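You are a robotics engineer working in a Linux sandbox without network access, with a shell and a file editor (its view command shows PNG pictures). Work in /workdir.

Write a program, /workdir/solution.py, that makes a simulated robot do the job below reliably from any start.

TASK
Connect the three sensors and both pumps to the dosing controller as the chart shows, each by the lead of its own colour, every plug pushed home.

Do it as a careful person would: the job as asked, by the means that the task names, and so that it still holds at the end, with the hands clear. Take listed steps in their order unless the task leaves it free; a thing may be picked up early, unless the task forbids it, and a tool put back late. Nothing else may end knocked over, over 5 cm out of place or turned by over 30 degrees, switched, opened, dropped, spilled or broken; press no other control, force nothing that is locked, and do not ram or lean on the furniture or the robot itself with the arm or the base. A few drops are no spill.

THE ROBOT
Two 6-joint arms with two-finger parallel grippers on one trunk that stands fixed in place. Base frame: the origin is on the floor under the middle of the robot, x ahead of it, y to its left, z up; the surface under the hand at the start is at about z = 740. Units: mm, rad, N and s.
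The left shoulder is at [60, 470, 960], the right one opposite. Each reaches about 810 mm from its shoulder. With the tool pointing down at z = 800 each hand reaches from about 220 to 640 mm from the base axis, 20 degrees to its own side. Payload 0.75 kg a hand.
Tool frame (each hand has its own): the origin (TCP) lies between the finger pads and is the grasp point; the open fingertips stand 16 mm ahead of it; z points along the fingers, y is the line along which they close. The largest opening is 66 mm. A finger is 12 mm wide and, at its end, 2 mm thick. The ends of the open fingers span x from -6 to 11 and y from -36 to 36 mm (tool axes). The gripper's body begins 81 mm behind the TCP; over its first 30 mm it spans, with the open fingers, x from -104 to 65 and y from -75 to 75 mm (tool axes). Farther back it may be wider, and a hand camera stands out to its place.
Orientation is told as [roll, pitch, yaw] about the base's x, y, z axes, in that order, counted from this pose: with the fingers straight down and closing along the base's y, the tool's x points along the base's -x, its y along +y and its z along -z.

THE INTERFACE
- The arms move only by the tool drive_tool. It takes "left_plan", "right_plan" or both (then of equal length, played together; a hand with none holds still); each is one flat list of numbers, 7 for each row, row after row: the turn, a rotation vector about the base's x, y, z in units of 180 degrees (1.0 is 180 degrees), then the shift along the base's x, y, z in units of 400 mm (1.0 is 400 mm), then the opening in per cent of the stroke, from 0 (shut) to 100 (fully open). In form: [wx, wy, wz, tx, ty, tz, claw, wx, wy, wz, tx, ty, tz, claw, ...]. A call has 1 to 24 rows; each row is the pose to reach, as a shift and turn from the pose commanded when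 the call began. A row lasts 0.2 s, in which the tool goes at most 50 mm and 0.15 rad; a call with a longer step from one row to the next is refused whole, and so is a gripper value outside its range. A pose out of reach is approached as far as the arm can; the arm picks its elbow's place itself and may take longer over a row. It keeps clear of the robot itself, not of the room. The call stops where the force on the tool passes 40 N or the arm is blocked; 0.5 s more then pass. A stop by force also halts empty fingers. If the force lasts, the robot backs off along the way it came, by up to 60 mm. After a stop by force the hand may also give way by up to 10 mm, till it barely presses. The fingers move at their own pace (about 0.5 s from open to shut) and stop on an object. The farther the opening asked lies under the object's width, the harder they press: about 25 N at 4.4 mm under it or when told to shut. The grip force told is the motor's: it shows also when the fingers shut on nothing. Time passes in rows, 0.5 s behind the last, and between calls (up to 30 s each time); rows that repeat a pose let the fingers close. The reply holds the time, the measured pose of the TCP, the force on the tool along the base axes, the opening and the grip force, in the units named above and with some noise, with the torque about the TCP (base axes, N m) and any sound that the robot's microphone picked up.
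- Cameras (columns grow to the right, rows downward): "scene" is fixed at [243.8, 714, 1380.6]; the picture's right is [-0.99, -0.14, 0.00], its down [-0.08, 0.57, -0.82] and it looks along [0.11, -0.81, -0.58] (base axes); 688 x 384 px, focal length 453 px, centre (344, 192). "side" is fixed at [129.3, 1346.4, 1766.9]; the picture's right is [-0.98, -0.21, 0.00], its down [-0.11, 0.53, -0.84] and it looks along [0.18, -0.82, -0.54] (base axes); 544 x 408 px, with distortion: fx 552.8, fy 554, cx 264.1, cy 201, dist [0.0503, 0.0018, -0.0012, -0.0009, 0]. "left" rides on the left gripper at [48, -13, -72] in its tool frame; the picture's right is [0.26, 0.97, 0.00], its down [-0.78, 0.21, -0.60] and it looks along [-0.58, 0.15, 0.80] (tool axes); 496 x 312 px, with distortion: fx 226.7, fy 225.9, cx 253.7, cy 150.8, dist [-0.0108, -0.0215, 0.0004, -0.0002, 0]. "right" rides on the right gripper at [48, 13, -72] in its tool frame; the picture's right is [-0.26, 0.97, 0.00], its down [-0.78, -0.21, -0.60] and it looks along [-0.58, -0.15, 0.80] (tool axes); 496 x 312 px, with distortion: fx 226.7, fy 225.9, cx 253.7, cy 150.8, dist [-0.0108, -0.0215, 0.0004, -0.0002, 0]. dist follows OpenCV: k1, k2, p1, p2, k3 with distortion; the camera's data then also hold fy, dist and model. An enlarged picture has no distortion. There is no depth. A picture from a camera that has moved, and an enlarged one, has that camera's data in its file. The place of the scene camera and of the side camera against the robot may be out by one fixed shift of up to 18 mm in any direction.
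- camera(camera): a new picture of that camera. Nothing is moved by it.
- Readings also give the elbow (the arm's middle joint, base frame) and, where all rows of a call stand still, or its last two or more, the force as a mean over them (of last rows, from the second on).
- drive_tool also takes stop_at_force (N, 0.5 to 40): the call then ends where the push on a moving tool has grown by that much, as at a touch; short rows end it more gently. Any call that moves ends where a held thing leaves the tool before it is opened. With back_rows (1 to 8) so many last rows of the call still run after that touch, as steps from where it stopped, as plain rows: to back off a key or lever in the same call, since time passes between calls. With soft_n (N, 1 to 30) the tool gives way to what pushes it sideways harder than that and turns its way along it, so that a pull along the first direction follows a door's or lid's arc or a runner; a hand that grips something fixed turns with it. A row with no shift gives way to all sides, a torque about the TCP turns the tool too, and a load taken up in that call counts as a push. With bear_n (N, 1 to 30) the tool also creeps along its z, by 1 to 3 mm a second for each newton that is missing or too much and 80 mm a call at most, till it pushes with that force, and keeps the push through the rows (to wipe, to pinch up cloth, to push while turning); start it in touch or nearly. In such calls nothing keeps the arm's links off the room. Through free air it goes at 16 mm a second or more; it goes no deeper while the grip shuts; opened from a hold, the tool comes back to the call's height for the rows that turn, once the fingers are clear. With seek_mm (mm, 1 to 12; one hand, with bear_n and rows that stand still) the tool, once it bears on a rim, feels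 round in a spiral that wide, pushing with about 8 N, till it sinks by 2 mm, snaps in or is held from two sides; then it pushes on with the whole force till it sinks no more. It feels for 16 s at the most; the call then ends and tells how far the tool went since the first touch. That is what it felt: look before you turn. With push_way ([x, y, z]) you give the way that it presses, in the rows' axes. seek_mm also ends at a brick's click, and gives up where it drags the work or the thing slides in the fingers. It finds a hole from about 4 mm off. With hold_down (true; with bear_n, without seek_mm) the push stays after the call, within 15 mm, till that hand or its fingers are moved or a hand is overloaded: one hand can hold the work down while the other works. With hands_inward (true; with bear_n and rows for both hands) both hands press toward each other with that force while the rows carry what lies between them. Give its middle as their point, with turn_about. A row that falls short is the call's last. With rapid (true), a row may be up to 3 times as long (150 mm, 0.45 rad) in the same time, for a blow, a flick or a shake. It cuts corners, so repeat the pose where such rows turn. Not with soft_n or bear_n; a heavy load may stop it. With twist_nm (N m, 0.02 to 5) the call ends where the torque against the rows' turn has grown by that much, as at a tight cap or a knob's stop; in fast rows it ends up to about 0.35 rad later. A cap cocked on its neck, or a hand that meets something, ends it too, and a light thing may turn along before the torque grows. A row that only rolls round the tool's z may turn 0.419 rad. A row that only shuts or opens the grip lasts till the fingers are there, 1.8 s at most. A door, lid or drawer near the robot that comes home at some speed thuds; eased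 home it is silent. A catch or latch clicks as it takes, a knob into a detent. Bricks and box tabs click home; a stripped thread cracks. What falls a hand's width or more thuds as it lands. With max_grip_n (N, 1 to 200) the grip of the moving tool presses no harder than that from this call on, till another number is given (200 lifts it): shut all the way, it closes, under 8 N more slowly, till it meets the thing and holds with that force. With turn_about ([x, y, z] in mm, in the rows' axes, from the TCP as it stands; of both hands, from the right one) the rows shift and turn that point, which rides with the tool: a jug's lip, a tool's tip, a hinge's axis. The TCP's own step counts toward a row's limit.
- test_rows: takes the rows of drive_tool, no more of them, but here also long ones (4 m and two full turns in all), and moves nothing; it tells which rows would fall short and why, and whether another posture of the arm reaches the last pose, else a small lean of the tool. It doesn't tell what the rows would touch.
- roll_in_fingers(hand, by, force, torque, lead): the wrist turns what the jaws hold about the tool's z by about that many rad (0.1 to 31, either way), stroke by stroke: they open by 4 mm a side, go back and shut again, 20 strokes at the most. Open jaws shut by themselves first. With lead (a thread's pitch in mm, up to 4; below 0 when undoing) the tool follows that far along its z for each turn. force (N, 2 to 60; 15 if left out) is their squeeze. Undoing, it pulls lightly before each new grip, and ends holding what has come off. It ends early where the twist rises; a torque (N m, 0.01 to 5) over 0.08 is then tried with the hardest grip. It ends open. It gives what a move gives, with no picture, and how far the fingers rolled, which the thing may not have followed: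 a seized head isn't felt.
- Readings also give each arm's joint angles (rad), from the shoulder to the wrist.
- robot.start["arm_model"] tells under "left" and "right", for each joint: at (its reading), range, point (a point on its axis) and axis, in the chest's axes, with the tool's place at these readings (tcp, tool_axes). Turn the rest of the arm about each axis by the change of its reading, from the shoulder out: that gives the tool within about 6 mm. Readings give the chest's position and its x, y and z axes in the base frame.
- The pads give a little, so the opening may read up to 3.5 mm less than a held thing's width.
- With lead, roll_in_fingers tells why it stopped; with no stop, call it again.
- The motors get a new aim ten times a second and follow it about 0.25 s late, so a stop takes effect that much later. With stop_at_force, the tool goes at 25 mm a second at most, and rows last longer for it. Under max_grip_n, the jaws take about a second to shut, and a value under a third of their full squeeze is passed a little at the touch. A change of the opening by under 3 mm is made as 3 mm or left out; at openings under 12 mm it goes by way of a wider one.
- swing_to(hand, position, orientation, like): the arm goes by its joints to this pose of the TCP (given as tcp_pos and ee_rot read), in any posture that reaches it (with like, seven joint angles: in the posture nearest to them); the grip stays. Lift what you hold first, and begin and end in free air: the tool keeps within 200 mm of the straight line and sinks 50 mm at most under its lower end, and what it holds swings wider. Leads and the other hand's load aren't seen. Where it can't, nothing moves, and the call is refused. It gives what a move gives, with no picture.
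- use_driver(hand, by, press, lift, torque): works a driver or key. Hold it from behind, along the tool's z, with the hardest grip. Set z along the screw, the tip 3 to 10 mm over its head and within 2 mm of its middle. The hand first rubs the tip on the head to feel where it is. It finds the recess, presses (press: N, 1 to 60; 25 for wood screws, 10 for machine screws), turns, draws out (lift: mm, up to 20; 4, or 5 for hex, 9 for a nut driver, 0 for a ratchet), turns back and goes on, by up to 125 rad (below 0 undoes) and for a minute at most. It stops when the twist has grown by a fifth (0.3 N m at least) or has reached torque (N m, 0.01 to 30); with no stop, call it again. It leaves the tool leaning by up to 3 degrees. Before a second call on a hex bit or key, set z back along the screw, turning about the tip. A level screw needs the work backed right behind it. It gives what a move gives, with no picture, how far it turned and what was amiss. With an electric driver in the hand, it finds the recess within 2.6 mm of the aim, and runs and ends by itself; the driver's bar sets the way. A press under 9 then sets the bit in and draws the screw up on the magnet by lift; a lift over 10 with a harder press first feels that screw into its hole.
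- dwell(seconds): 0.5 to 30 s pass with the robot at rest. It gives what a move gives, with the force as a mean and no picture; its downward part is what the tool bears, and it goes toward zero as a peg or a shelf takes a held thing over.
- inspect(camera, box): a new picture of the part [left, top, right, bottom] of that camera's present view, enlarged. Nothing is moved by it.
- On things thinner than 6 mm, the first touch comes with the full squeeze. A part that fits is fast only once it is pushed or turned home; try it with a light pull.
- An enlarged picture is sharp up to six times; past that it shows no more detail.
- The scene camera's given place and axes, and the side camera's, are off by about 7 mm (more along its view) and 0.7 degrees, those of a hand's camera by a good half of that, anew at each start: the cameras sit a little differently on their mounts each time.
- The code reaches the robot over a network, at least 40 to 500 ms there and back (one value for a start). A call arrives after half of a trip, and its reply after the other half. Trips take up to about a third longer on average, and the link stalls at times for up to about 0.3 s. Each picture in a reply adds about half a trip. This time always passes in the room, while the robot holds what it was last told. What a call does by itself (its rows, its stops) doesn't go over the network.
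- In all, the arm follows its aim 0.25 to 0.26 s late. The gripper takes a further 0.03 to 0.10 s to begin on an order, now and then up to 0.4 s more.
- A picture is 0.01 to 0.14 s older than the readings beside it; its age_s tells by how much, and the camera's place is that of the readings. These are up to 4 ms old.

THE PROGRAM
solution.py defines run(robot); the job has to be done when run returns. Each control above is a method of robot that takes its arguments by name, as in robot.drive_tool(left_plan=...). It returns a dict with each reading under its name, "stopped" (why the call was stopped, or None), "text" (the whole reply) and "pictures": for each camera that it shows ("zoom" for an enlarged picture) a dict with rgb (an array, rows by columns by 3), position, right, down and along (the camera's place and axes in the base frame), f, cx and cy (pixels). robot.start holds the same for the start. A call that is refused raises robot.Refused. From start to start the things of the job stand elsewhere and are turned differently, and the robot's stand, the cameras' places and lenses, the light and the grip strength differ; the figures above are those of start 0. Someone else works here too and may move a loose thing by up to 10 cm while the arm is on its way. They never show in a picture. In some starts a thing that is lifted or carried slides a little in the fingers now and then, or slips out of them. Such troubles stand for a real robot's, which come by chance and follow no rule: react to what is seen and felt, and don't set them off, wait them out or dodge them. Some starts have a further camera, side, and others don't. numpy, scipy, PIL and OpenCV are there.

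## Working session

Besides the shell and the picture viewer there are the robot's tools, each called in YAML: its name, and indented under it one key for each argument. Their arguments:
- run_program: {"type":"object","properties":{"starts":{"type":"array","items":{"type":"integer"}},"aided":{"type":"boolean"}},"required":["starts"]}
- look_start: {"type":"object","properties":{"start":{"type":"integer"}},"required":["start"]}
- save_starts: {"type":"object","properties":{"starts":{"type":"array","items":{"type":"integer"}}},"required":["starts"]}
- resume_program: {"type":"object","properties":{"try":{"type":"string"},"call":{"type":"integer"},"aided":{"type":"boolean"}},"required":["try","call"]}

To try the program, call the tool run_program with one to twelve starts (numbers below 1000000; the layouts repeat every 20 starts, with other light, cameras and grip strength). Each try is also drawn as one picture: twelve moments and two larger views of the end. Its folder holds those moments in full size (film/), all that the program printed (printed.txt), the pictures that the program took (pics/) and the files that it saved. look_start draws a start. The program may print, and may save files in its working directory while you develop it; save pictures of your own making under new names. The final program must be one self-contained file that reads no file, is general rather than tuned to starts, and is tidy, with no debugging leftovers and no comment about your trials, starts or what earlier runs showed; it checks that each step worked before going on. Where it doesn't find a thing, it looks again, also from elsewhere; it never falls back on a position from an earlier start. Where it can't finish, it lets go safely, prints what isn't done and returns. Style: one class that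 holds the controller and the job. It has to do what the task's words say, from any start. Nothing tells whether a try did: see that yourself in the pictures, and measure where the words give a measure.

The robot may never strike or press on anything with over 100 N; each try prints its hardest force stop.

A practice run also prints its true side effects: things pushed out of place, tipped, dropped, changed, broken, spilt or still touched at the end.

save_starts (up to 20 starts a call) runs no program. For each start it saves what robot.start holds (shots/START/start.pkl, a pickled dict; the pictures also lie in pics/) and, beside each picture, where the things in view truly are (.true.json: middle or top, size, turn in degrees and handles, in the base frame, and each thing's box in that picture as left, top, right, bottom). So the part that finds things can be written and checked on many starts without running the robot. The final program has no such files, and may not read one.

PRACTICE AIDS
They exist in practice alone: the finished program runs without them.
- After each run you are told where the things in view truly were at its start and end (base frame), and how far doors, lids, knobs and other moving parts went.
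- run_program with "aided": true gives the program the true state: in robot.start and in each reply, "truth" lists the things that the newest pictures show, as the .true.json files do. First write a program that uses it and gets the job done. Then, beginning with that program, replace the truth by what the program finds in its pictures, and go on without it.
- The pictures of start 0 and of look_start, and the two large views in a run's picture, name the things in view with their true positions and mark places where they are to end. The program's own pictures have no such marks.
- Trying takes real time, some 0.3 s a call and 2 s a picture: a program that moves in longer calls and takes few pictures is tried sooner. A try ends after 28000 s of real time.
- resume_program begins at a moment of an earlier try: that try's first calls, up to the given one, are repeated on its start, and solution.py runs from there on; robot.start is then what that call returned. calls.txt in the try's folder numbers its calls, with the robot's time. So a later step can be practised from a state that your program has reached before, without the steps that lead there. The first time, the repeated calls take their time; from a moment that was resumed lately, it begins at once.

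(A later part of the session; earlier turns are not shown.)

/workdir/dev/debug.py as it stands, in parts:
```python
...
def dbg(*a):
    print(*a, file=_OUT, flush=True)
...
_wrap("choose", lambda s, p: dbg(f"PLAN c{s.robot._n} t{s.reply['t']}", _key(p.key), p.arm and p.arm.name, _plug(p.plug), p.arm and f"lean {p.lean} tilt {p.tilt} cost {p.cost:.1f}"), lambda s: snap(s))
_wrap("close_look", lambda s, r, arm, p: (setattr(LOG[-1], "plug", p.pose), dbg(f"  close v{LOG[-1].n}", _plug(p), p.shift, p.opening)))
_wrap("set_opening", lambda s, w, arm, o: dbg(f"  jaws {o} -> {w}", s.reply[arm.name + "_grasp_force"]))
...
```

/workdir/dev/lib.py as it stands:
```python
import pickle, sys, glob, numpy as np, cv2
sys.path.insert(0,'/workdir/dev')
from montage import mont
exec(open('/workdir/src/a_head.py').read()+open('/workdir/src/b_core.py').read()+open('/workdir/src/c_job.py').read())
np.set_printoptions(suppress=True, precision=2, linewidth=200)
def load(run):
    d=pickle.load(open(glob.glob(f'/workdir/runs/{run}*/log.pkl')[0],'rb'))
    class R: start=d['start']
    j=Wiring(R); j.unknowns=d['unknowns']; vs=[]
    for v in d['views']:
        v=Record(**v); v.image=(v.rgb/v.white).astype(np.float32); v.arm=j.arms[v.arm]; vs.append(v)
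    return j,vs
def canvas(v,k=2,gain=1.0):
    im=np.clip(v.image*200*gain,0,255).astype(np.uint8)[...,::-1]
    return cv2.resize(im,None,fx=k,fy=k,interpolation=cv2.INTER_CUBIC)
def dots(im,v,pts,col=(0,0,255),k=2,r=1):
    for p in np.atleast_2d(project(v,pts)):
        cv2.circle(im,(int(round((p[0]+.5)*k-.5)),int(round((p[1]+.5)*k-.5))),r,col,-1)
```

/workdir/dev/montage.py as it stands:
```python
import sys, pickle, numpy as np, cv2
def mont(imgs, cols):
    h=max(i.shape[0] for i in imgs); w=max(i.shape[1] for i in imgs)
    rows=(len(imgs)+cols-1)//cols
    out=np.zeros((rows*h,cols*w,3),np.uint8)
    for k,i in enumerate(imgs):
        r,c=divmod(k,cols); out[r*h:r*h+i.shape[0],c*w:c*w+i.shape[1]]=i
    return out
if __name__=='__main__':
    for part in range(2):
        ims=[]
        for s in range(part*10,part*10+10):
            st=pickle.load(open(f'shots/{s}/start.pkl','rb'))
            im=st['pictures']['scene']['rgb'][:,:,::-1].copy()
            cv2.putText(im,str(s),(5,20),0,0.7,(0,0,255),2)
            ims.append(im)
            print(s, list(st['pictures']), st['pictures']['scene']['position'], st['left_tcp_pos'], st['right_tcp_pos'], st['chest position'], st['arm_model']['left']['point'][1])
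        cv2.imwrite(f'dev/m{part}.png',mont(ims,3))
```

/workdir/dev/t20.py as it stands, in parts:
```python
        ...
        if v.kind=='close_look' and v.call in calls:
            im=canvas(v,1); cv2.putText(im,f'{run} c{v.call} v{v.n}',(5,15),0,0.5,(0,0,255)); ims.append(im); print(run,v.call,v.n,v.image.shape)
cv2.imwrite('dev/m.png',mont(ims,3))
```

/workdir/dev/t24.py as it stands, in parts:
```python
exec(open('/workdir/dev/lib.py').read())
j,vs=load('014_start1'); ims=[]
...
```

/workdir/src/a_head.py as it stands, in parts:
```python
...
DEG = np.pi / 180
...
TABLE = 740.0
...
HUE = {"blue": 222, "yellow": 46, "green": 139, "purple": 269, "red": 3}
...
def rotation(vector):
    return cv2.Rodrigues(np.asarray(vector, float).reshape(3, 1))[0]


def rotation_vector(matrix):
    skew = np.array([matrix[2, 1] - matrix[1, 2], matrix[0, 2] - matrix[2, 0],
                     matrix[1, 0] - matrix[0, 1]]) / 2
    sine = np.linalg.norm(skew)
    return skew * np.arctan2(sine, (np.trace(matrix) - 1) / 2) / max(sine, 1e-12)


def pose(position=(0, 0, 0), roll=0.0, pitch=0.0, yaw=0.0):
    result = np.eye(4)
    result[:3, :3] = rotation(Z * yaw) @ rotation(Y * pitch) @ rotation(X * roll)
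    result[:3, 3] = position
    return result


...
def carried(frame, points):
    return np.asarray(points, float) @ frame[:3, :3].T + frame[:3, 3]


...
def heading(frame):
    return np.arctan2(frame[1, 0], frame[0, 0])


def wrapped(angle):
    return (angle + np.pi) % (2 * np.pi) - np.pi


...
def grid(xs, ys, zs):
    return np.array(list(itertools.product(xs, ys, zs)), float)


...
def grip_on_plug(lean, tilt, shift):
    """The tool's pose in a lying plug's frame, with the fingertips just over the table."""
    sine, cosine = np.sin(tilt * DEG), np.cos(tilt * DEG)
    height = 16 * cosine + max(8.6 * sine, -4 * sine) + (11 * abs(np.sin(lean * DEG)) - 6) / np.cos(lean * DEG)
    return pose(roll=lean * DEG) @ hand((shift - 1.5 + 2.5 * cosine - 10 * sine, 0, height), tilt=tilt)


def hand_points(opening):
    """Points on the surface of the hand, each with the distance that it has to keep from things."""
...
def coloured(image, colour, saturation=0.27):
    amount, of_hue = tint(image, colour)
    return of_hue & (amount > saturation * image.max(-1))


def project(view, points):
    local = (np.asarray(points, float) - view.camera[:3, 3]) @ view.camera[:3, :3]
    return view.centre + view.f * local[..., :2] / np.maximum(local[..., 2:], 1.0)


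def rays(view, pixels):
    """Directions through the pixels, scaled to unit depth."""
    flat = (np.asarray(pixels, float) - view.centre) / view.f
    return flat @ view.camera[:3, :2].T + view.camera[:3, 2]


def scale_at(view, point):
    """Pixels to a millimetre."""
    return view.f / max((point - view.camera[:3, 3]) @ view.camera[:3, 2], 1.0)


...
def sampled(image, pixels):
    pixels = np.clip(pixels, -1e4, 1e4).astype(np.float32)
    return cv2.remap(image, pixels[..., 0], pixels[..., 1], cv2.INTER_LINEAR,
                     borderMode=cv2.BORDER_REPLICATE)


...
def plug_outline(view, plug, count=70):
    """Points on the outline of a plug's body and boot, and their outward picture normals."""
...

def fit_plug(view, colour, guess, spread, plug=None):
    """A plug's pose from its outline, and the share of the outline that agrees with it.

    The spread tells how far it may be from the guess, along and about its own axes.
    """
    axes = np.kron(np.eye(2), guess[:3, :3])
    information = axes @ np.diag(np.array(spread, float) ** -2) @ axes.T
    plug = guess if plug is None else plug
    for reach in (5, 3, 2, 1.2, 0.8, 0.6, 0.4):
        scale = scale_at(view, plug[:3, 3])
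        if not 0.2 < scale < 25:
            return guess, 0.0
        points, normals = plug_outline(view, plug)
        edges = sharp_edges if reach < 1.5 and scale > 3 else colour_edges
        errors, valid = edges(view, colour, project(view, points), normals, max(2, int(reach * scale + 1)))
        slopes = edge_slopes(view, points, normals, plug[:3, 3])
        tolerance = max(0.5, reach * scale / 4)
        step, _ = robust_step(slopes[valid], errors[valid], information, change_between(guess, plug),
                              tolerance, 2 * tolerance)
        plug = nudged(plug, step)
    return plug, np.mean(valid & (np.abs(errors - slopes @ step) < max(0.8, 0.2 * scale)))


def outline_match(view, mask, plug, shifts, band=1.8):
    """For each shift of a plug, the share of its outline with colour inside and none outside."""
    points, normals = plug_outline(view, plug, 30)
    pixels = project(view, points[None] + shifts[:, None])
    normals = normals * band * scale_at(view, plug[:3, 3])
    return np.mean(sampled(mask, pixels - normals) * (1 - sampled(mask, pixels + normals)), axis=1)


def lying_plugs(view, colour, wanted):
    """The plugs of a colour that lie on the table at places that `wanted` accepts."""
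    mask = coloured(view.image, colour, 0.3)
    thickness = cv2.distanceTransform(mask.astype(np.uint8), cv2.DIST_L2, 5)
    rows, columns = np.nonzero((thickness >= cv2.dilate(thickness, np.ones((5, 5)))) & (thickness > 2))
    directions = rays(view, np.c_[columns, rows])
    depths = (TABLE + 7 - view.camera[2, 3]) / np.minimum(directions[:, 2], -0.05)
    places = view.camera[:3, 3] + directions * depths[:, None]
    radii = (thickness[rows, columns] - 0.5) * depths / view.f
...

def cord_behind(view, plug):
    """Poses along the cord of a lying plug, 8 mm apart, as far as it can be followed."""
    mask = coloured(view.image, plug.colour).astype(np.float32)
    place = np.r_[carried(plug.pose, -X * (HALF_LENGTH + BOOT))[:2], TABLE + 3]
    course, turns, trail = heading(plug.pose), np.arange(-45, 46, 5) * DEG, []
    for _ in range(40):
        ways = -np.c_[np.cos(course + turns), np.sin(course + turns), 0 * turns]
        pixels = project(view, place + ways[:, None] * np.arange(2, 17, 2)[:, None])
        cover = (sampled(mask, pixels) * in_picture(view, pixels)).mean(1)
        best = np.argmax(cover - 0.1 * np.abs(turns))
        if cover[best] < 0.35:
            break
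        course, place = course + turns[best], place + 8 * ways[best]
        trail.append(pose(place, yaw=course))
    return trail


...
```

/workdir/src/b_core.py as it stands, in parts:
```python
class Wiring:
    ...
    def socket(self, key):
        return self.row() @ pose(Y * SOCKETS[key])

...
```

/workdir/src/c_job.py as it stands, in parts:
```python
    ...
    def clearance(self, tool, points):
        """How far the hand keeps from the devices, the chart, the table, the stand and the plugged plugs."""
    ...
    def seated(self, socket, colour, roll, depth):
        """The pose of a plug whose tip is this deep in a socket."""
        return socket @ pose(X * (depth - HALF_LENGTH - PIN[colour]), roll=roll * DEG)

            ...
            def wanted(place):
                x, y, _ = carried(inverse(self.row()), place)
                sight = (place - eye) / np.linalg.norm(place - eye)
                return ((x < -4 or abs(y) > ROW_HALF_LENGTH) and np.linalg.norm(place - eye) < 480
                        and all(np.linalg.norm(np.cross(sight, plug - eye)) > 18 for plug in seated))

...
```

View /workdir/dev/m.png

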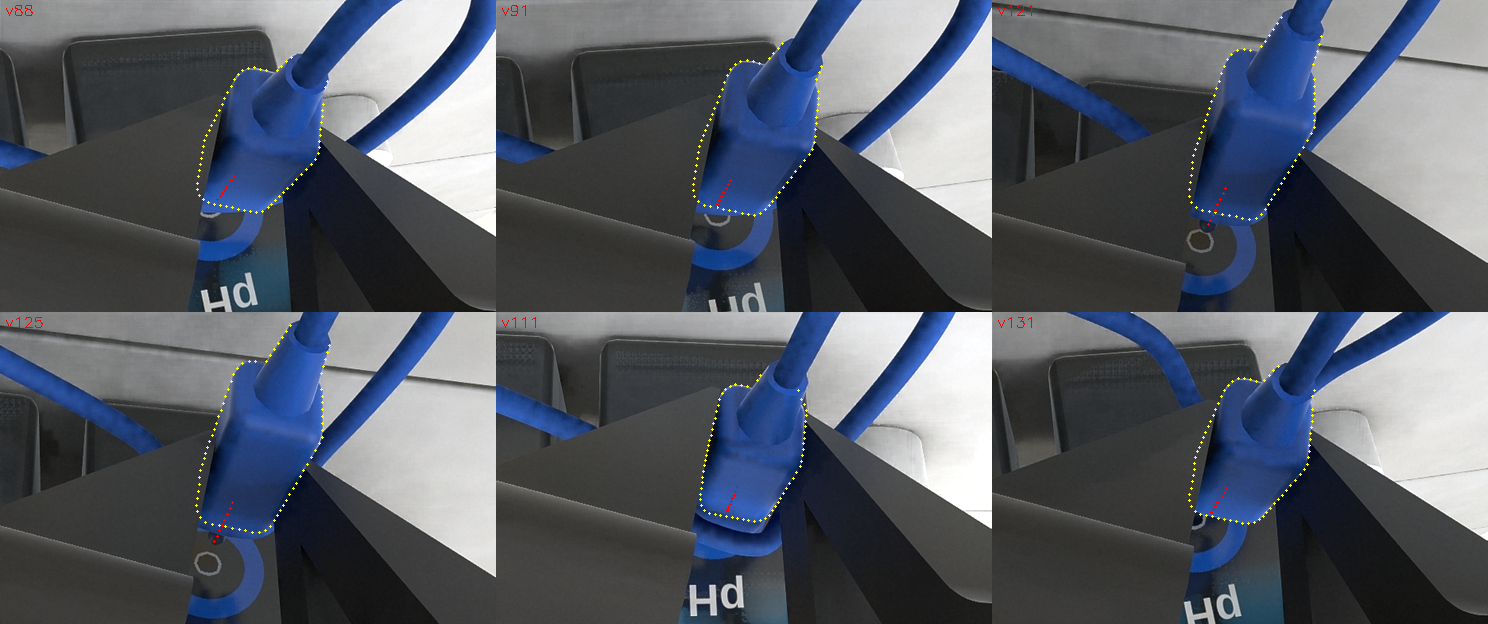

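```bash
cd /workdir && awk '/^PLAN c254/,/^PLAN c336/' runs/014_start1/dbg.txt | grep -v '^    move' | cut -c1-130; awk '/^PLAN c363/,/^PLAN c380/' runs/014_start1/dbg.txt | cut -c1-150;  awk '/^PLAN c270/,/^PLAN c304/' runs/014_start13/dbg.txt | cut -c1-150 | head -24; awk '/^PLAN c315/,/^PLAN c334/' runs/014_start6/dbg.txt | cut -c1-150
```

```text
PLAN c254 t331.3 rec left re(422,111,747 h72 q1.00 c0.0*) lean -8 tilt 22 cost 4.0
  close v58 re(422,112,744 h72 q1.00 c0.0*) 0 28
  jaws 0 -> 13.0 27.0
  held v59 q0.76 n1 change [-4.9  0.6  0.4] [-0.6  1.1  0. ]
 INSERT c266 rec roll -30
  rings v60 {'rec': 20, 'pud': 14} local [-0.1 -0.3 -0.2] [ 0.   0.  -0.1] row [581.7 115.5   0.6] 0.53
  rings v61 {'rec': 20} local [ 0.2 -0.6  0.2] [-0.  -0.  -0.1] row [581.7 115.5   0.6] 0.53
  held v61 q0.69 n1 change [-0.1 -0.   0. ] [ 0.1 -0.3  0.4]
  push from [-2.9 -1.   0.8] aim [0.  0.3]
   press c274 f0 want [3.5 0.  0.3] tip [ 2.2 -0.7 -1.2] F [-17.0, 12.9, 4.2]
   press c275 f6g want [5.2 0.  0.3] tip [ 3.2 -0.4 -1.4] F [-14.8, 6.9, 3.5]
   press c276 f6g want [6.2 0.  0.3] tip [ 3.3 -0.4 -1.5] F [-22.5, 13.7, 4.5]
   press c277 f3 want [5.3 0.2 1.2] tip [ 4.5 -0.7 -1.2] F [4.0, -5.1, -3.8]
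   press c278 f17g want [6.  0.  0.3] tip [ 5.5 -0.4 -1.3] F [-27.4, 13.4, 2.3]
   press c279 f21g want [7.  0.  0.3] tip [ 5.8 -0.4 -1.2] F [-31.6, 15.4, 3.0]
  !! c280 t364.4 ['stopped in row 2 (left hand): the force on the tool passed its limit at 40 N (the readings are from after the s
   press c280 f25g want [7.3 0.  0.3] tip [ 6.2 -0.7 -1.2] F [12.1, -10.2, 3.6]
  PUSH False
  rings v62 {'rec': 18} local [-0.1 -0.5  0.1] [-0.  0. -0.] row [581.7 115.5   0.6] 0.53
  held v62 q0.73 n1 change [ 0. -0. -0.] [0.5 0.6 0.5]
  push from [-3.2 -0.9  0.5] aim [0.  0.3]
   press c287 f0 want [3.5 0.  0.3] tip [ 1.5 -0.8 -1.6] F [-20.9, 16.8, 4.0]
   press c288 f6g want [4.5 0.  0.3] tip [ 3.1 -0.7 -1.6] F [-28.6, 20.2, 4.6]
   press c289 f6g want [6.1 0.  0.3] tip [ 4.3 -0.7 -1.6] F [-28.5, 20.8, 5.0]
  !! c290 t375.1 ['stopped in row 2 (left hand): the force on the tool passed its limit at 40 N (the readings are from after the s
   press c290 f6g want [7.3 0.  0.3] tip [ 5.4 -0.7 -1.9] F [12.0, -10.7, 3.6]
   press c291 f13g want [6.9 0.  0.3] tip [ 5.9 -0.7 -1.9] F [-17.2, 7.6, 7.2]
  !! c292 t378.8 ['stopped in row 4 (left hand): the force on the tool passed its limit at 40 N (the readings are from after the s
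   press c292 f17g want [7.4 0.  0.3] tip [ 7.4 -0.6 -1.7] F [1.6, -2.1, 0.1]
  !! c293 t381.8 ['heard: snap']
   press c293 f17g want [8.9 0.  0.3] tip [ 8.7 -0.3 -1.7] F [-22.5, 9.7, 3.6]
   press c294 f12g want [9.7 0.  0.3] tip [ 9.3 -0.3 -1.7] F [-21.8, 12.2, 4.4]
  PUSH True
  jaws 30 -> 29.9 0.0
  rings v63 {'rec': 24} local [-0.  -0.3 -0.3] [-0.  0. -0.] row [581.6 115.6   0.6] 0.53
 HOME v63 rec 0.4 q0.93 ring 24 [-0.4  1.3  0.1] [ 2.   1.3 -2.9]
  table v64 bl(342,207,746 h-96 q1.00 c0.4) pu(369,5,745 h72 q1.00 c0.0*) re(461,98,746 h77 q1.00 c0.0)
PLAN c300 t391.9 puc left pu(369,5,745 h72 q1.00 c0.0*) lean -16 tilt 22 cost 5.8
  close v65 pu(371,4,746 h71 q1.00 c0.0*) 0 28
  jaws 0 -> 13.0 26.6
  held v66 q0.71 n1 change [-1.5  0.6 -1. ] [-0.5  0.3  0.5]
 INSERT c311 puc roll -20
  rings v67 {'puc': 15, 'rec': 11} local [ 0.2 -0.2 -0.4] [-0.  0. -0.] row [581.6 115.6   0.6] 0.53
  rings v68 {'puc': 18, 'rec': 15} local [ 0.3 -0.4  0. ] [-0.2 -0.   0.1] row [581.6 115.6   0.6] 0.53
  held v68 q0.65 n30 change [ 0.3 -0.1 -0.2] [ 0.4 -2.5  0.4]
  push from [-2.8  0.  -0.2] aim [0.  0.3]
   press c319 f0 want [3.5 0.  0.3] tip [ 1.7 -0.3 -0.8] F [-19.9, 15.2, 2.6]
   press c320 f6g want [4.7 0.  0.3] tip [ 3.  -0.1 -0.8] F [-23.8, 14.4, 1.6]
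   press c321 f6g want [6.  0.  0.3] tip [ 3.5 -0.1 -0.8] F [-26.8, 15.9, 3.0]
   press c322 f3 want [5.5 0.1 0.9] tip [ 4.6 -0.2 -0.6] F [12.4, -12.4, -7.7]
   press c323 f17g want [6.1 0.  0.3] tip [ 5.9  0.  -0.8] F [-33.2, 17.5, 3.3]
   press c324 f17g want [7.4 0.  0.3] tip [ 6.1  0.  -0.8] F [-31.0, 17.0, 3.8]
  !! c325 t425.2 ['stopped in row 4 (left hand): the force on the tool passed its limit at 40 N (the readings are from after the s
   press c325 f21g want [7.6 0.  0.3] tip [ 8.  -0.  -0.8] F [13.3, -11.0, 3.6]
  !! c326 t428.4 ['heard: snap']
   press c326 f21g want [9.5 0.  0.3] tip [10.4 -0.2 -1. ] F [-12.7, 0.4, 3.7]
   press c327 f12g want [11.4  0.   0.3] tip [10.4 -0.2 -1. ] F [-21.2, 10.3, 3.8]
  PUSH True
  jaws 30 -> 29.9 0.1
  rings v69 {'puc': 23, 'rec': 28} local [ 0.  -0.2  0.1] [-0. -0. -0.] row [581.6 115.6   0.6] 0.53
 HOME v69 puc -0.1 q0.66 ring 23 [ 0.1  0.7 -0. ] [ 1.   0.8 -1.5]
  table v70 bl(342,213,746 h-95 q0.92 c0.3) re(461,97,747 h77 q0.97 c0.0)
  table v71 bl(342,212,746 h-94 q0.86 c0.3) re(460,98,746 h77 q1.00 c0.0*)
PLAN c336 t443.7 red right re(460,98,746 h77 q1.00 c0.0*) lean -24 tilt 32 cost 8.8
PLAN c363 t481.8 bld left bl(343,207,746 h-95 q1.00 c0.4*) lean 0 tilt 32 cost 2.5
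    move left c364 t484.9 to [343.  208.8 805.9] err [ 5.6 -1.9  2.4] [-1.4 -1.8  0.1] F [2.4, -1.5, 4.7] 
  close v76 bl(344,205,745 h-96 q1.00 c0.4*) 3 21
    move left c366 t486.1 to [344.1 206.2 787.6] err [-0.4 -0.1 -0.5] [-0.4  0.1  0. ] F [-9.0, 5.1, 5.0] 
    move left c367 t487.0 to [344.1 206.2 773.6] err [-0.8 -0.7  0.1] [ 0.1 -0.  -0.1] F [-7.8, 5.4, 6.2] 
    move left c368 t488.2 to [344.1 206.2 764.6] err [2.3 1.1 0.3] [-0.   0.1  0.3] F [-8.5, 4.5, 6.0] 
    move left c369 t489.6 to [344.1 206.2 757.6] err [ 4.1 -0.6  4.1] [-0.8 -0.8  0.7] F [4.9, 4.2, 11.6] 
    move left c370 t490.5 to [344.1 206.2 757.6] err [ 4.1 -0.5  4. ] [-0.5 -0.5  0.3] F [-6.6, 8.5, 15.5] 
  jaws 0 -> 13.0 27.3
    move left c372 t494.2 to [348.8 206.2 827.6] err [-6.1  4.8 -9.1] [ 2.   1.  -0.3] F [-1.6, 0.4, -9.2] via
  held v77 q0.79 n1 change [-2.5  0.5 -1.4] [-0.2  0.7  1.7]
 LAY c373 bld
    move left c374 t498.4 to [478.5 428.8 816.2] err [-10.8   5.1  -9.7] [ 1.   2.1 -0.3] F [-11.7, -1.8, 3.2] 
    move left c375 t499.8 to [478.5 428.8 773.2] err [ 0.3 -2.6 -0.5] [-0.2  0.  -0.2] F [-11.5, -0.2, 6.1] 
    move left c376 t501.1 to [478.5 428.8 762.2] err [1.3 0.6 0.1] [-0.3 -0.3 -0.2] F [-4.5, -1.0, 5.9] 
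  jaws 30 -> 29.9 0.0
    move left c378 t505.3 to [464.6 444.4 812.3] err [-1.7  2.2  0.5] [0.6 0.3 0.2] F [11.8, 1.4, -8.1] via
    move left c379 t508.2 to [473.4 426.4 884.5] err [0.1 6.8 2.4] [ 3.1 -0.9  2.3] F [-12.3, 3.0, -3.1] 
  table v78 bl(469,427,746 h-109 q1.00 c0.0*) re(463,99,746 h80 q0.99 c0.0)
PLAN c380 t508.2 bld left bl(469,427,746 h-109 q1.00 c0.0*) lean 0 tilt 32 cost 1.7
PLAN c270 t403.0 red right re(431,-141,746 h71 q0.82 c0.8*) lean -24 tilt 12 cost 12.0
    move right c271 t405.9 to [ 406.2 -134.3  803.8] err [-3.2  1.3 -4.6] [-0.7  0.6  1.6] F [8.5, 11.2, -6.7] 
  close v62 re(431,-141,746 h71 q0.82 c0.2*) 3 28
    move right c273 t407.5 to [ 413.9 -132.6  787.4] err [ 0.8 -0.1  3.7] [ 0.5 -0.4 -0. ] F [-8.1, -9.3, 4.1] 
    move right c274 t408.6 to [ 419.3 -134.5  774.6] err [-0.2  3.3  3. ] [ 0.7 -0.2  0.3] F [-9.7, -7.1, 7.7] 
    move right c275 t409.7 to [ 419.3 -134.5  774.6] err [0.1 2.3 1.1] [ 0.3 -0.3  0.1] F [-7.1, -5.0, 6.8] 
    move right c276 t411.0 to [ 419.3 -134.5  774.6] err [-1.4 -0.6 -0.7] [-0.6  0.2  0.8] F [4.3, 9.5, 3.6] 
    move right c277 t412.5 to [ 422.7 -135.7  766.4] err [-2.6  3.4  2.2] [ 0.6 -0.1 -0.4] F [-13.9, -5.4, 12.8] 
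    move right c278 t413.9 to [ 425.4 -136.7  760. ] err [-3.6  3.7  1.1] [ 0.3 -0.1  0.4] F [-16.7, -5.1, 14.7] 
    move right c279 t415.0 to [ 425.4 -136.7  760. ] err [-3.   3.9  1.3] [ 0.3 -0.1  0.5] F [-18.1, -3.0, 15.4] 
  !! c280 t416.7 ['heard: pop']
  jaws 0 -> 14.5 25.6
    move right c281 t419.2 to [ 402.3 -133.3  827.8] err [  6.7 -11.   -5.4] [-1.2  0.7 -1.1] F [8.3, 7.6, -7.3] via
  held v63 q0.71 n1 change [-1.8  0.4 -5. ] [ 1.3  3.2 -0.6]
 INSERT c282 red roll 0
    move right c283 t423.3 to [ 412.4 -403.9  830.8] err [ -2.1 -10.3   0. ] [-0.4  0.2 -1.6] F [11.7, 3.0, -2.7] 
  rings v64 {'pud': 12, 'red': 7} local [ 0.2  0.5 -0.6] [0. 0. 0.] row [474.8 -89.2  -0.7] -0.02
    move right c285 t425.1 to [ 427.5 -404.2  804. ] err [ 0.7 -0.2 -3. ] [-0.2  0.4  0.9] F [-9.6, -2.1, 3.3] 
    move right c286 t426.2 to [ 436.5 -404.2  801.3] err [ 0.2 -0.3 -0.4] [ 0.1  0.1 -0.4] F [-9.4, -0.8, 2.4] 
    move right c287 t427.3 to [ 445.5 -404.2  801.3] err [-0.2  0.3 -0.6] [ 0.  -0.1 -0. ] F [-10.7, -0.9, 1.6] 
  rings v65 {'red': 16} local [ 0.1  0.3 -0.4] [0. 0. 0.] row [474.8 -89.2  -0.7] -0.02
  held v65 q0.74 n1 change [ 0.3 -0.1 -0.1] [1.  1.  0.2]
    move right c289 t428.8 to [ 450.3 -404.1  801.8] err [ 0.1 -0.4  0.5] [-0.3 -0.   0.1] F [-8.0, -2.6, 4.7] 
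  push from [-2.4 -0.4  0.8] aim [0.  0.3]
PLAN c315 t395.5 blc left bl(418,216,746 h-92 q1.00 c0.0*) lean 0 tilt 12 cost 1.9
    move left c316 t397.3 to [418.  216.9 805.1] err [-1.8  1.3 -0.6] [ 0.3  1.1 -0.2] F [2.5, -2.2, 4.5] 
  close v71 bl(419,215,746 h-93 q1.00 c0.0*) 0 28
    move left c318 t398.5 to [418.9 216.4 787.2] err [-0.1  0.8 -0.7] [-0.2 -0.1  0. ] F [2.9, -0.6, 4.9] 
    move left c319 t399.4 to [418.9 216.4 773.2] err [-0.8 -0.1  0.1] [0.2 0.7 0.1] F [-7.6, 4.6, 4.3] 
    move left c320 t400.6 to [418.9 216.4 764.2] err [ 1.7 -0.9  1. ] [-0.2 -0.5  0.1] F [3.0, -1.9, 4.5] 
    move left c321 t401.8 to [418.9 216.4 757.2] err [ 0.4 -0.2  2.3] [-0.1 -0.2 -0.3] F [-3.2, 3.4, 8.6] 
    move left c322 t402.7 to [418.9 216.4 757.2] err [ 0.9 -0.3  2.4] [-0.2  0.   0.9] F [-7.1, 5.4, 9.3] 
  jaws 0 -> 13.1 25.7
    move left c324 t406.4 to [408.9 216.4 827.2] err [ 4.1  5.3 -3. ] [ 1.4 -0.7 -0.8] F [10.3, -5.4, -6.5] via
  held v72 q0.68 n30 change [-2.6  0.2  0.7] [ 0.2 -2.1  0.9]
 LAY c325 blc
    move left c326 t411.0 to [406.1 152.5 814.2] err [ 0.6  3.  -4.4] [ 1.2 -2.8 -1.3] F [-7.7, 7.5, 2.2] 
    move left c327 t412.4 to [406.1 152.5 771.2] err [-1.1 -2.5  1.3] [-1.   0.4  0.5] F [-3.6, 4.5, 3.7] 
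    move left c328 t413.7 to [406.1 152.5 760.2] err [ 2.3 -1.2  2.5] [-0.6 -0.4  0.1] F [-5.5, 6.5, 6.5] 
  jaws 30 -> 29.8 0.2
    move left c330 t417.6 to [398.7 152.5 817.2] err [-0.3  0.4  0.1] [0.1 0.2 0.3] F [9.9, -9.8, -3.9] via
    move left c331 t419.4 to [406.  149.5 886.2] err [-1.3 -0.7 -1.8] [0.  0.6 0. ] F [-11.1, 10.0, -1.4] 
  table v73 bl(413,147,746 h-43 q0.97 c1.2*) gr(511,279,744 h-101 q0.96 c0.0)
    move left c333 t422.9 to [507.8 277.  882. ] err [ 1.5  0.5 -0.4] [-0.7  1.4  0.4] F [-12.9, 6.9, -0.4] 
  table v74 bl(413,147,746 h-43 q0.97 c1.2*) gr(508,278,746 h-103 q0.84 c0.0*)
PLAN c334 t422.9 grd left gr(508,278,746 h-103 q0.84 c0.0*) lean 32 tilt -12 cost 24.4
```

```bash
cd /workdir && rm -rf src_v2 && cp -r src src_v2 && python3 - <<'E'
import re
p='/workdir/src/a_head.py'; s=open(p).read()
s=s.replace('''def fit_plug(view, colour, guess, spread, plug=None):
    """A plug's pose from its outline, and the share of the outline that agrees with it.

    The spread tells how far it may be from the guess, along and about its own axes.
    """
    axes = np.kron(np.eye(2), guess[:3, :3])
    information = axes @ np.diag(np.array(spread, float) ** -2) @ axes.T
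    plug = guess if plug is None else plug
''','''def fit_plug(view, colour, guess, spread, fine_edges=sharp_edges):
    """A plug's pose from its outline, and the share of the outline that agrees with it.

    The spread tells how far it may be from the guess, along and about its own axes.
    """
    axes = np.kron(np.eye(2), guess[:3, :3])
    information = axes @ np.diag(np.array(spread, float) ** -2) @ axes.T
    plug = guess
''')
s=s.replace("edges = sharp_edges if reach < 1.5 and scale > 3 else colour_edges","edges = fine_edges if reach < 1.5 and scale > 3 else colour_edges")
old=s[s.index("def lying_plugs("):s.index("def cord_behind(")]
new='''def right_way_round(view, mask, plug):
    """From 1, where there is colour behind a plug's body and none before it, to -1 for the reverse."""
    boot, pin = (project(view, carried(plug, np.outer(way * np.arange(19, 30), X))) for way in (-1, 1))
    return np.mean(sampled(mask, boot[None])) - np.mean(sampled(mask, pin[None]))


def plug_near(view, colour, mask, place):
    """The pose and the quality of the plug that best fits the colour round a place on the table."""
    def fitted(guess, slack):
        plug, quality = fit_plug(view, colour, guess, (8, 8, 3, slack, slack, 0.3), colour_edges)
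        return quality + 0.15 * right_way_round(view, mask, plug) - slack / 2, plug, quality

    guesses = []
    for yaw in np.arange(24) * 15 * DEG:
        shifts = grid((-6, -3, 0, 3, 6), (-2, 0, 2), (0,)) @ rotation(Z * yaw).T
        match = outline_match(view, mask, pose(place, yaw=yaw), shifts)
        guesses.append((match.max(), yaw, place + shifts[match.argmax()]))
    guesses.sort(key=lambda guess: -guess[0])
    opposite = next(g for g in guesses if abs(wrapped(g[1] - guesses[0][1])) > 100 * DEG)
    fits = [fitted(pose(at, yaw=yaw), 0.08) for match, yaw, at in (guesses[0], opposite) if match > 0.35]
    if fits and max(fit[2] for fit in fits) < 0.8 and scale_at(view, place) > 1.2:
        for _, flat, _ in list(fits):
            sight = (view.camera[:3, 3] - flat[:3, 3]) / (view.camera[2, 3] - flat[2, 3])
            fits += [fitted(pose(flat[:3, 3] + sight * (place[2] + 14 * pitch - flat[2, 3]), roll, pitch, heading(flat)), 0.25)
                     for roll in (0.35, -0.35) for pitch in (0, 0.45)]
    return max(fits, key=lambda fit: fit[0], default=(0, None, 0))[1:]


def lying_plugs(view, colour, wanted):
    """The plugs of a colour that lie on the table at places that `wanted` accepts."""
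    mask = coloured(view.image, colour, 0.3)
    thickness = cv2.distanceTransform(mask.astype(np.uint8), cv2.DIST_L2, 5)
    rows, columns = np.nonzero((thickness >= cv2.dilate(thickness, np.ones((5, 5)))) & (thickness > 2))
    directions = rays(view, np.c_[columns, rows])
    depths = (TABLE + 7 - view.camera[2, 3]) / np.minimum(directions[:, 2], -0.05)
    places = view.camera[:3, 3] + directions * depths[:, None]
    radii = (thickness[rows, columns] - 0.5) * depths / view.f
    mask, tried, found = mask.astype(np.float32), [], []
    for index in np.argsort(-radii):
        place = places[index]
        if (not 4.3 < radii[index] < 15 or directions[index, 2] > -0.25 or not wanted(place)
                or any(np.linalg.norm(place - other) < 14 for other in tried)):
            continue
        tried.append(place)
        plug, quality = plug_near(view, colour, mask, place)
        if quality > 0.45 and all(np.linalg.norm(plug[:3, 3] - other.pose[:3, 3]) > 12 for other in found):
            found.append(Record(colour=colour, pose=plug, quality=quality))
    return found


'''
s=s.replace(old,new); open(p,'w').write(s)
E
grep -n "\.scale" src/*.py dev/debug.py
cat > dev/t25.py <<'E'
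exec(open('/workdir/dev/lib.py').read())
import time,re
ims=[]
for run in ('014_start1','014_start6','014_start13','014_start16'):
    j,vs=load(run); txt=open(f'/workdir/runs/{run}/dbg.txt').read()
    plans=[(int(m[1]),m[2],np.array([float(m[3]),float(m[4]),747]),float(m[5])) for m in re.finditer(r'PLAN c(\d+) \S+ \w+ \w+ (\w\w)\((.*?),(.*?),\S+ h(\S+)',txt)]
    for v in vs:
        if v.kind!='close_look': continue
        c,col,at,h=[p for p in plans if p[0]<v.call][-1]; colour=[k for k in HUE if k[:2]==col][0]
        t=time.time(); f=lying_plugs(v,colour,lambda p:np.linalg.norm(p-at)<25); t=time.time()-t
        o=[]
        for p in f:
            r=rotation_vector(pose(yaw=-heading(p.pose))[:3,:3]@p.pose[:3,:3])/DEG
            o.append(f"d{np.round(p.pose[:3,3]-at,1)} dh{wrapped(heading(p.pose)-h*DEG)/DEG:.0f} q{p.quality:.2f} r{r[0]:.0f} p{r[1]:.0f}")
        if len(f)!=1 or f[0].quality<0.9 or abs(r[:2]).max()>8 or t>.3:
            print(run,v.call,col,*o,f'{t:.2f}s')
            im=canvas(v,1)
            for p in f: dots(im,v,plug_outline(v,p.pose)[0],(0,255,255),1,1)
            cv2.putText(im,f'{run} c{v.call}',(5,15),0,0.5,(0,0,255)); ims.append(im[:220,100:400])
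cv2.imwrite('dev/m.png',mont(ims,5))
E
python3 dev/t25.py
```

```text
014_start1 123 ye d[-0.3  0.4  0.1] dh-0 q0.83 r2 p-0 0.07s
014_start1 217 pu d[ 0.2  1.  -0.1] dh1 q0.79 r-4 p-1 0.11s
014_start1 365 bl d[ 0.5 -0.6 -0.7] dh-1 q0.79 r1 p-1 0.21s
014_start1 382 bl d[-0.1 -0.1  0.2] dh1 q1.00 r18 p-2 0.11s
014_start1 386 bl d[ 0.9 -0.6  1. ] dh1 q1.00 r19 p-0 0.11s
014_start1 392 bl d[1.  0.1 0.7] dh1 q1.00 r19 p-1 0.20s
014_start1 396 bl d[0.9 1.  2.1] dh1 q0.96 r18 p2 0.11s
014_start1 545 bl d[2.6 1.4 1.9] dh1 q0.76 r10 p-1 0.20s
014_start1 556 bl d[1.1 0.7 3. ] dh-4 q0.52 r1 p-2 0.20s
014_start1 560 bl d[0.7 0.1 3.4] dh-3 q0.62 r1 p-2 0.20s
014_start1 624 bl d[ 0.4 -1.2  1.2] dh0 q0.81 r-1 p8 0.16s
014_start1 628 bl d[0.9 0.3 1.3] dh-1 q0.72 r-1 p4 0.10s
014_start1 728 bl d[-0.   1.6  2.3] dh1 q0.71 r9 p6 0.20s
014_start6 129 bl d[ 0.4 -0.4 -0.2] dh-1 q0.84 r0 p-0 0.06s
014_start6 226 bl d[ 1.3 -1.2 -0.3] dh0 q0.87 r2 p-1 0.06s
014_start6 233 pu d[-0.1  5.8 -0.7] dh-1 q0.74 r-0 p-1 0.17s
014_start6 383 gr d[ 3.7 -1.4  0.5] dh2 q0.88 r7 p2 0.06s
014_start6 401 gr d[-0.7 -0.2  2.6] dh-2 q0.89 r0 p19 0.17s
014_start13 110 pu d[-0.8  1.2 -2.3] dh-1 q0.84 r-4 p1 0.06s
014_start13 141 pu d[-0.4  1.2 -2.5] dh-1 q0.79 r-6 p-0 0.17s
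014_start13 266 re d[ 0.1  0.6 -1.3] dh180 q0.57 r2 p-1 0.21s
014_start13 272 re d[-0.2  0.5 -0.9] dh-0 q0.84 r-2 p2 0.11s
014_start13 410 pu d[0.5 3.5 0.2] dh-8 q0.83 r0 p18 0.17s
014_start13 416 pu d[-0.7  0.3  2.6] dh-1 q0.93 r-0 p20 0.17s
014_start13 420 pu d[-0.7  0.3  2.8] dh-1 q0.96 r0 p20 0.17s
014_start13 424 pu d[0.1 0.4 2.8] dh-2 q0.96 r0 p20 0.17s
014_start13 428 pu d[0.7 0.4 2.6] dh-2 q0.94 r1 p20 0.17s
014_start13 432 pu d[1.4 0.7 1.6] dh-1 q0.96 r1 p19 0.06s
014_start16 152 gr d[ 0.1 -1.2 -2.2] dh-0 q0.82 r2 p-0 0.07s
```

```bash
cd /workdir && python3 - <<'E'
p='/workdir/src/a_head.py'; s=open(p).read()
s=s.replace('''    """The pose and the quality of the plug that best fits the colour round a place on the table."""''','''    """The plug that best fits the colour round a place on the table: (score, pose, quality)."""''')
s=s.replace("return max(fits, key=lambda fit: fit[0], default=(0, None, 0))[1:]","return max(fits, key=lambda fit: fit[0], default=(0, None, 0))")
s=s.replace('''        plug, quality = plug_near(view, colour, mask, place)
        if quality''','''    for _, plug, quality in sorted((plug_near(view, colour, mask, place) for place in tried), key=lambda fit: -fit[0]):
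        if quality''')
s=s.replace('''        if (not 4.3 < radii[index] < 15 or directions[index, 2] > -0.25 or not wanted(place)
                or any(np.linalg.norm(place - other) < 14 for other in tried)):
            continue
        tried.append(place)
''','''        if (4.3 < radii[index] < 15 and directions[index, 2] < -0.25 and wanted(place)
                and all(np.linalg.norm(place - other) > 14 for other in tried)):
            tried.append(place)
''')
open(p,'w').write(s)
E
python3 dev/t25.py | grep -E "266|556"
cat > dev/t26.py <<'E'
exec(open('/workdir/dev/lib.py').read())
import re
j,vs=load('014_start6'); j.row_found=True
key=('blue','controller'); pts=hand_points(30)
for tilt in (32,22,12,2,-12):
    print(tilt,[ (s,round(j.clearance(j.seated(j.socket(key),'blue',0,14)@grip_on_plug(0,tilt,s),pts),1)) for s in (6,3,0,-3,-6)], grip_on_plug(0,tilt,0)[:3,3])
# first-measure changes
ch=[]
for run in ('014_start1','014_start6','014_start13','014_start16'):
    L=open(f'/workdir/runs/{run}/dbg.txt').read().split('\n')
    for i,l in enumerate(L):
        if l.startswith('  held') and L[i-2].startswith('  jaws 0'):
            ch.append([float(x) for x in re.findall(r'-?\d+\.\d*',l.split('change')[1])])
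ch=np.array(ch); print(ch.mean(0),ch.std(0),ch.min(0),ch.max(0),len(ch))
E
python3 dev/t26.py
```

```text
014_start1 556 bl d[0.9 0.5 3. ] dh-4 q0.53 r0 p-4 0.21s
014_start13 266 re d[ 0.2  0.6 -1.4] dh0 q0.83 r-1 p0 0.13s
32 [(6, np.float64(0.5)), (3, np.float64(3.5)), (0, np.float64(6.5)), (-3, np.float64(9.5)), (-6, np.float64(12.5))] [-4.68  0.   12.13]
22 [(6, np.float64(0.7)), (3, np.float64(3.7)), (0, np.float64(6.7)), (-3, np.float64(9.7)), (-6, np.float64(12.7))] [-2.93  0.   12.06]
12 [(6, np.float64(-2.4)), (3, np.float64(0.5)), (0, np.float64(3.5)), (-3, np.float64(6.5)), (-6, np.float64(9.5))] [-1.13  0.   11.44]
2 [(6, np.float64(-14.5)), (3, np.float64(-11.5)), (0, np.float64(-8.5)), (-3, np.float64(-6.0)), (-6, np.float64(-4.2))] [ 0.65  0.   10.29]
-12 [(6, np.float64(-28.8)), (3, np.float64(-25.8)), (0, np.float64(-22.8)), (-3, np.float64(-21.1)), (-6, np.float64(-18.3))] [ 3.02  0.   10.48]
[-1.3   0.24 -0.23 -0.01  0.29 -0.15] [1.45 0.34 1.77 0.71 4.29 0.86] [ -5.5  -0.6  -5.9  -1.6 -11.3  -2.2] [ 1.2  0.8  4.3  2.5 20.1  1.7] 47
```

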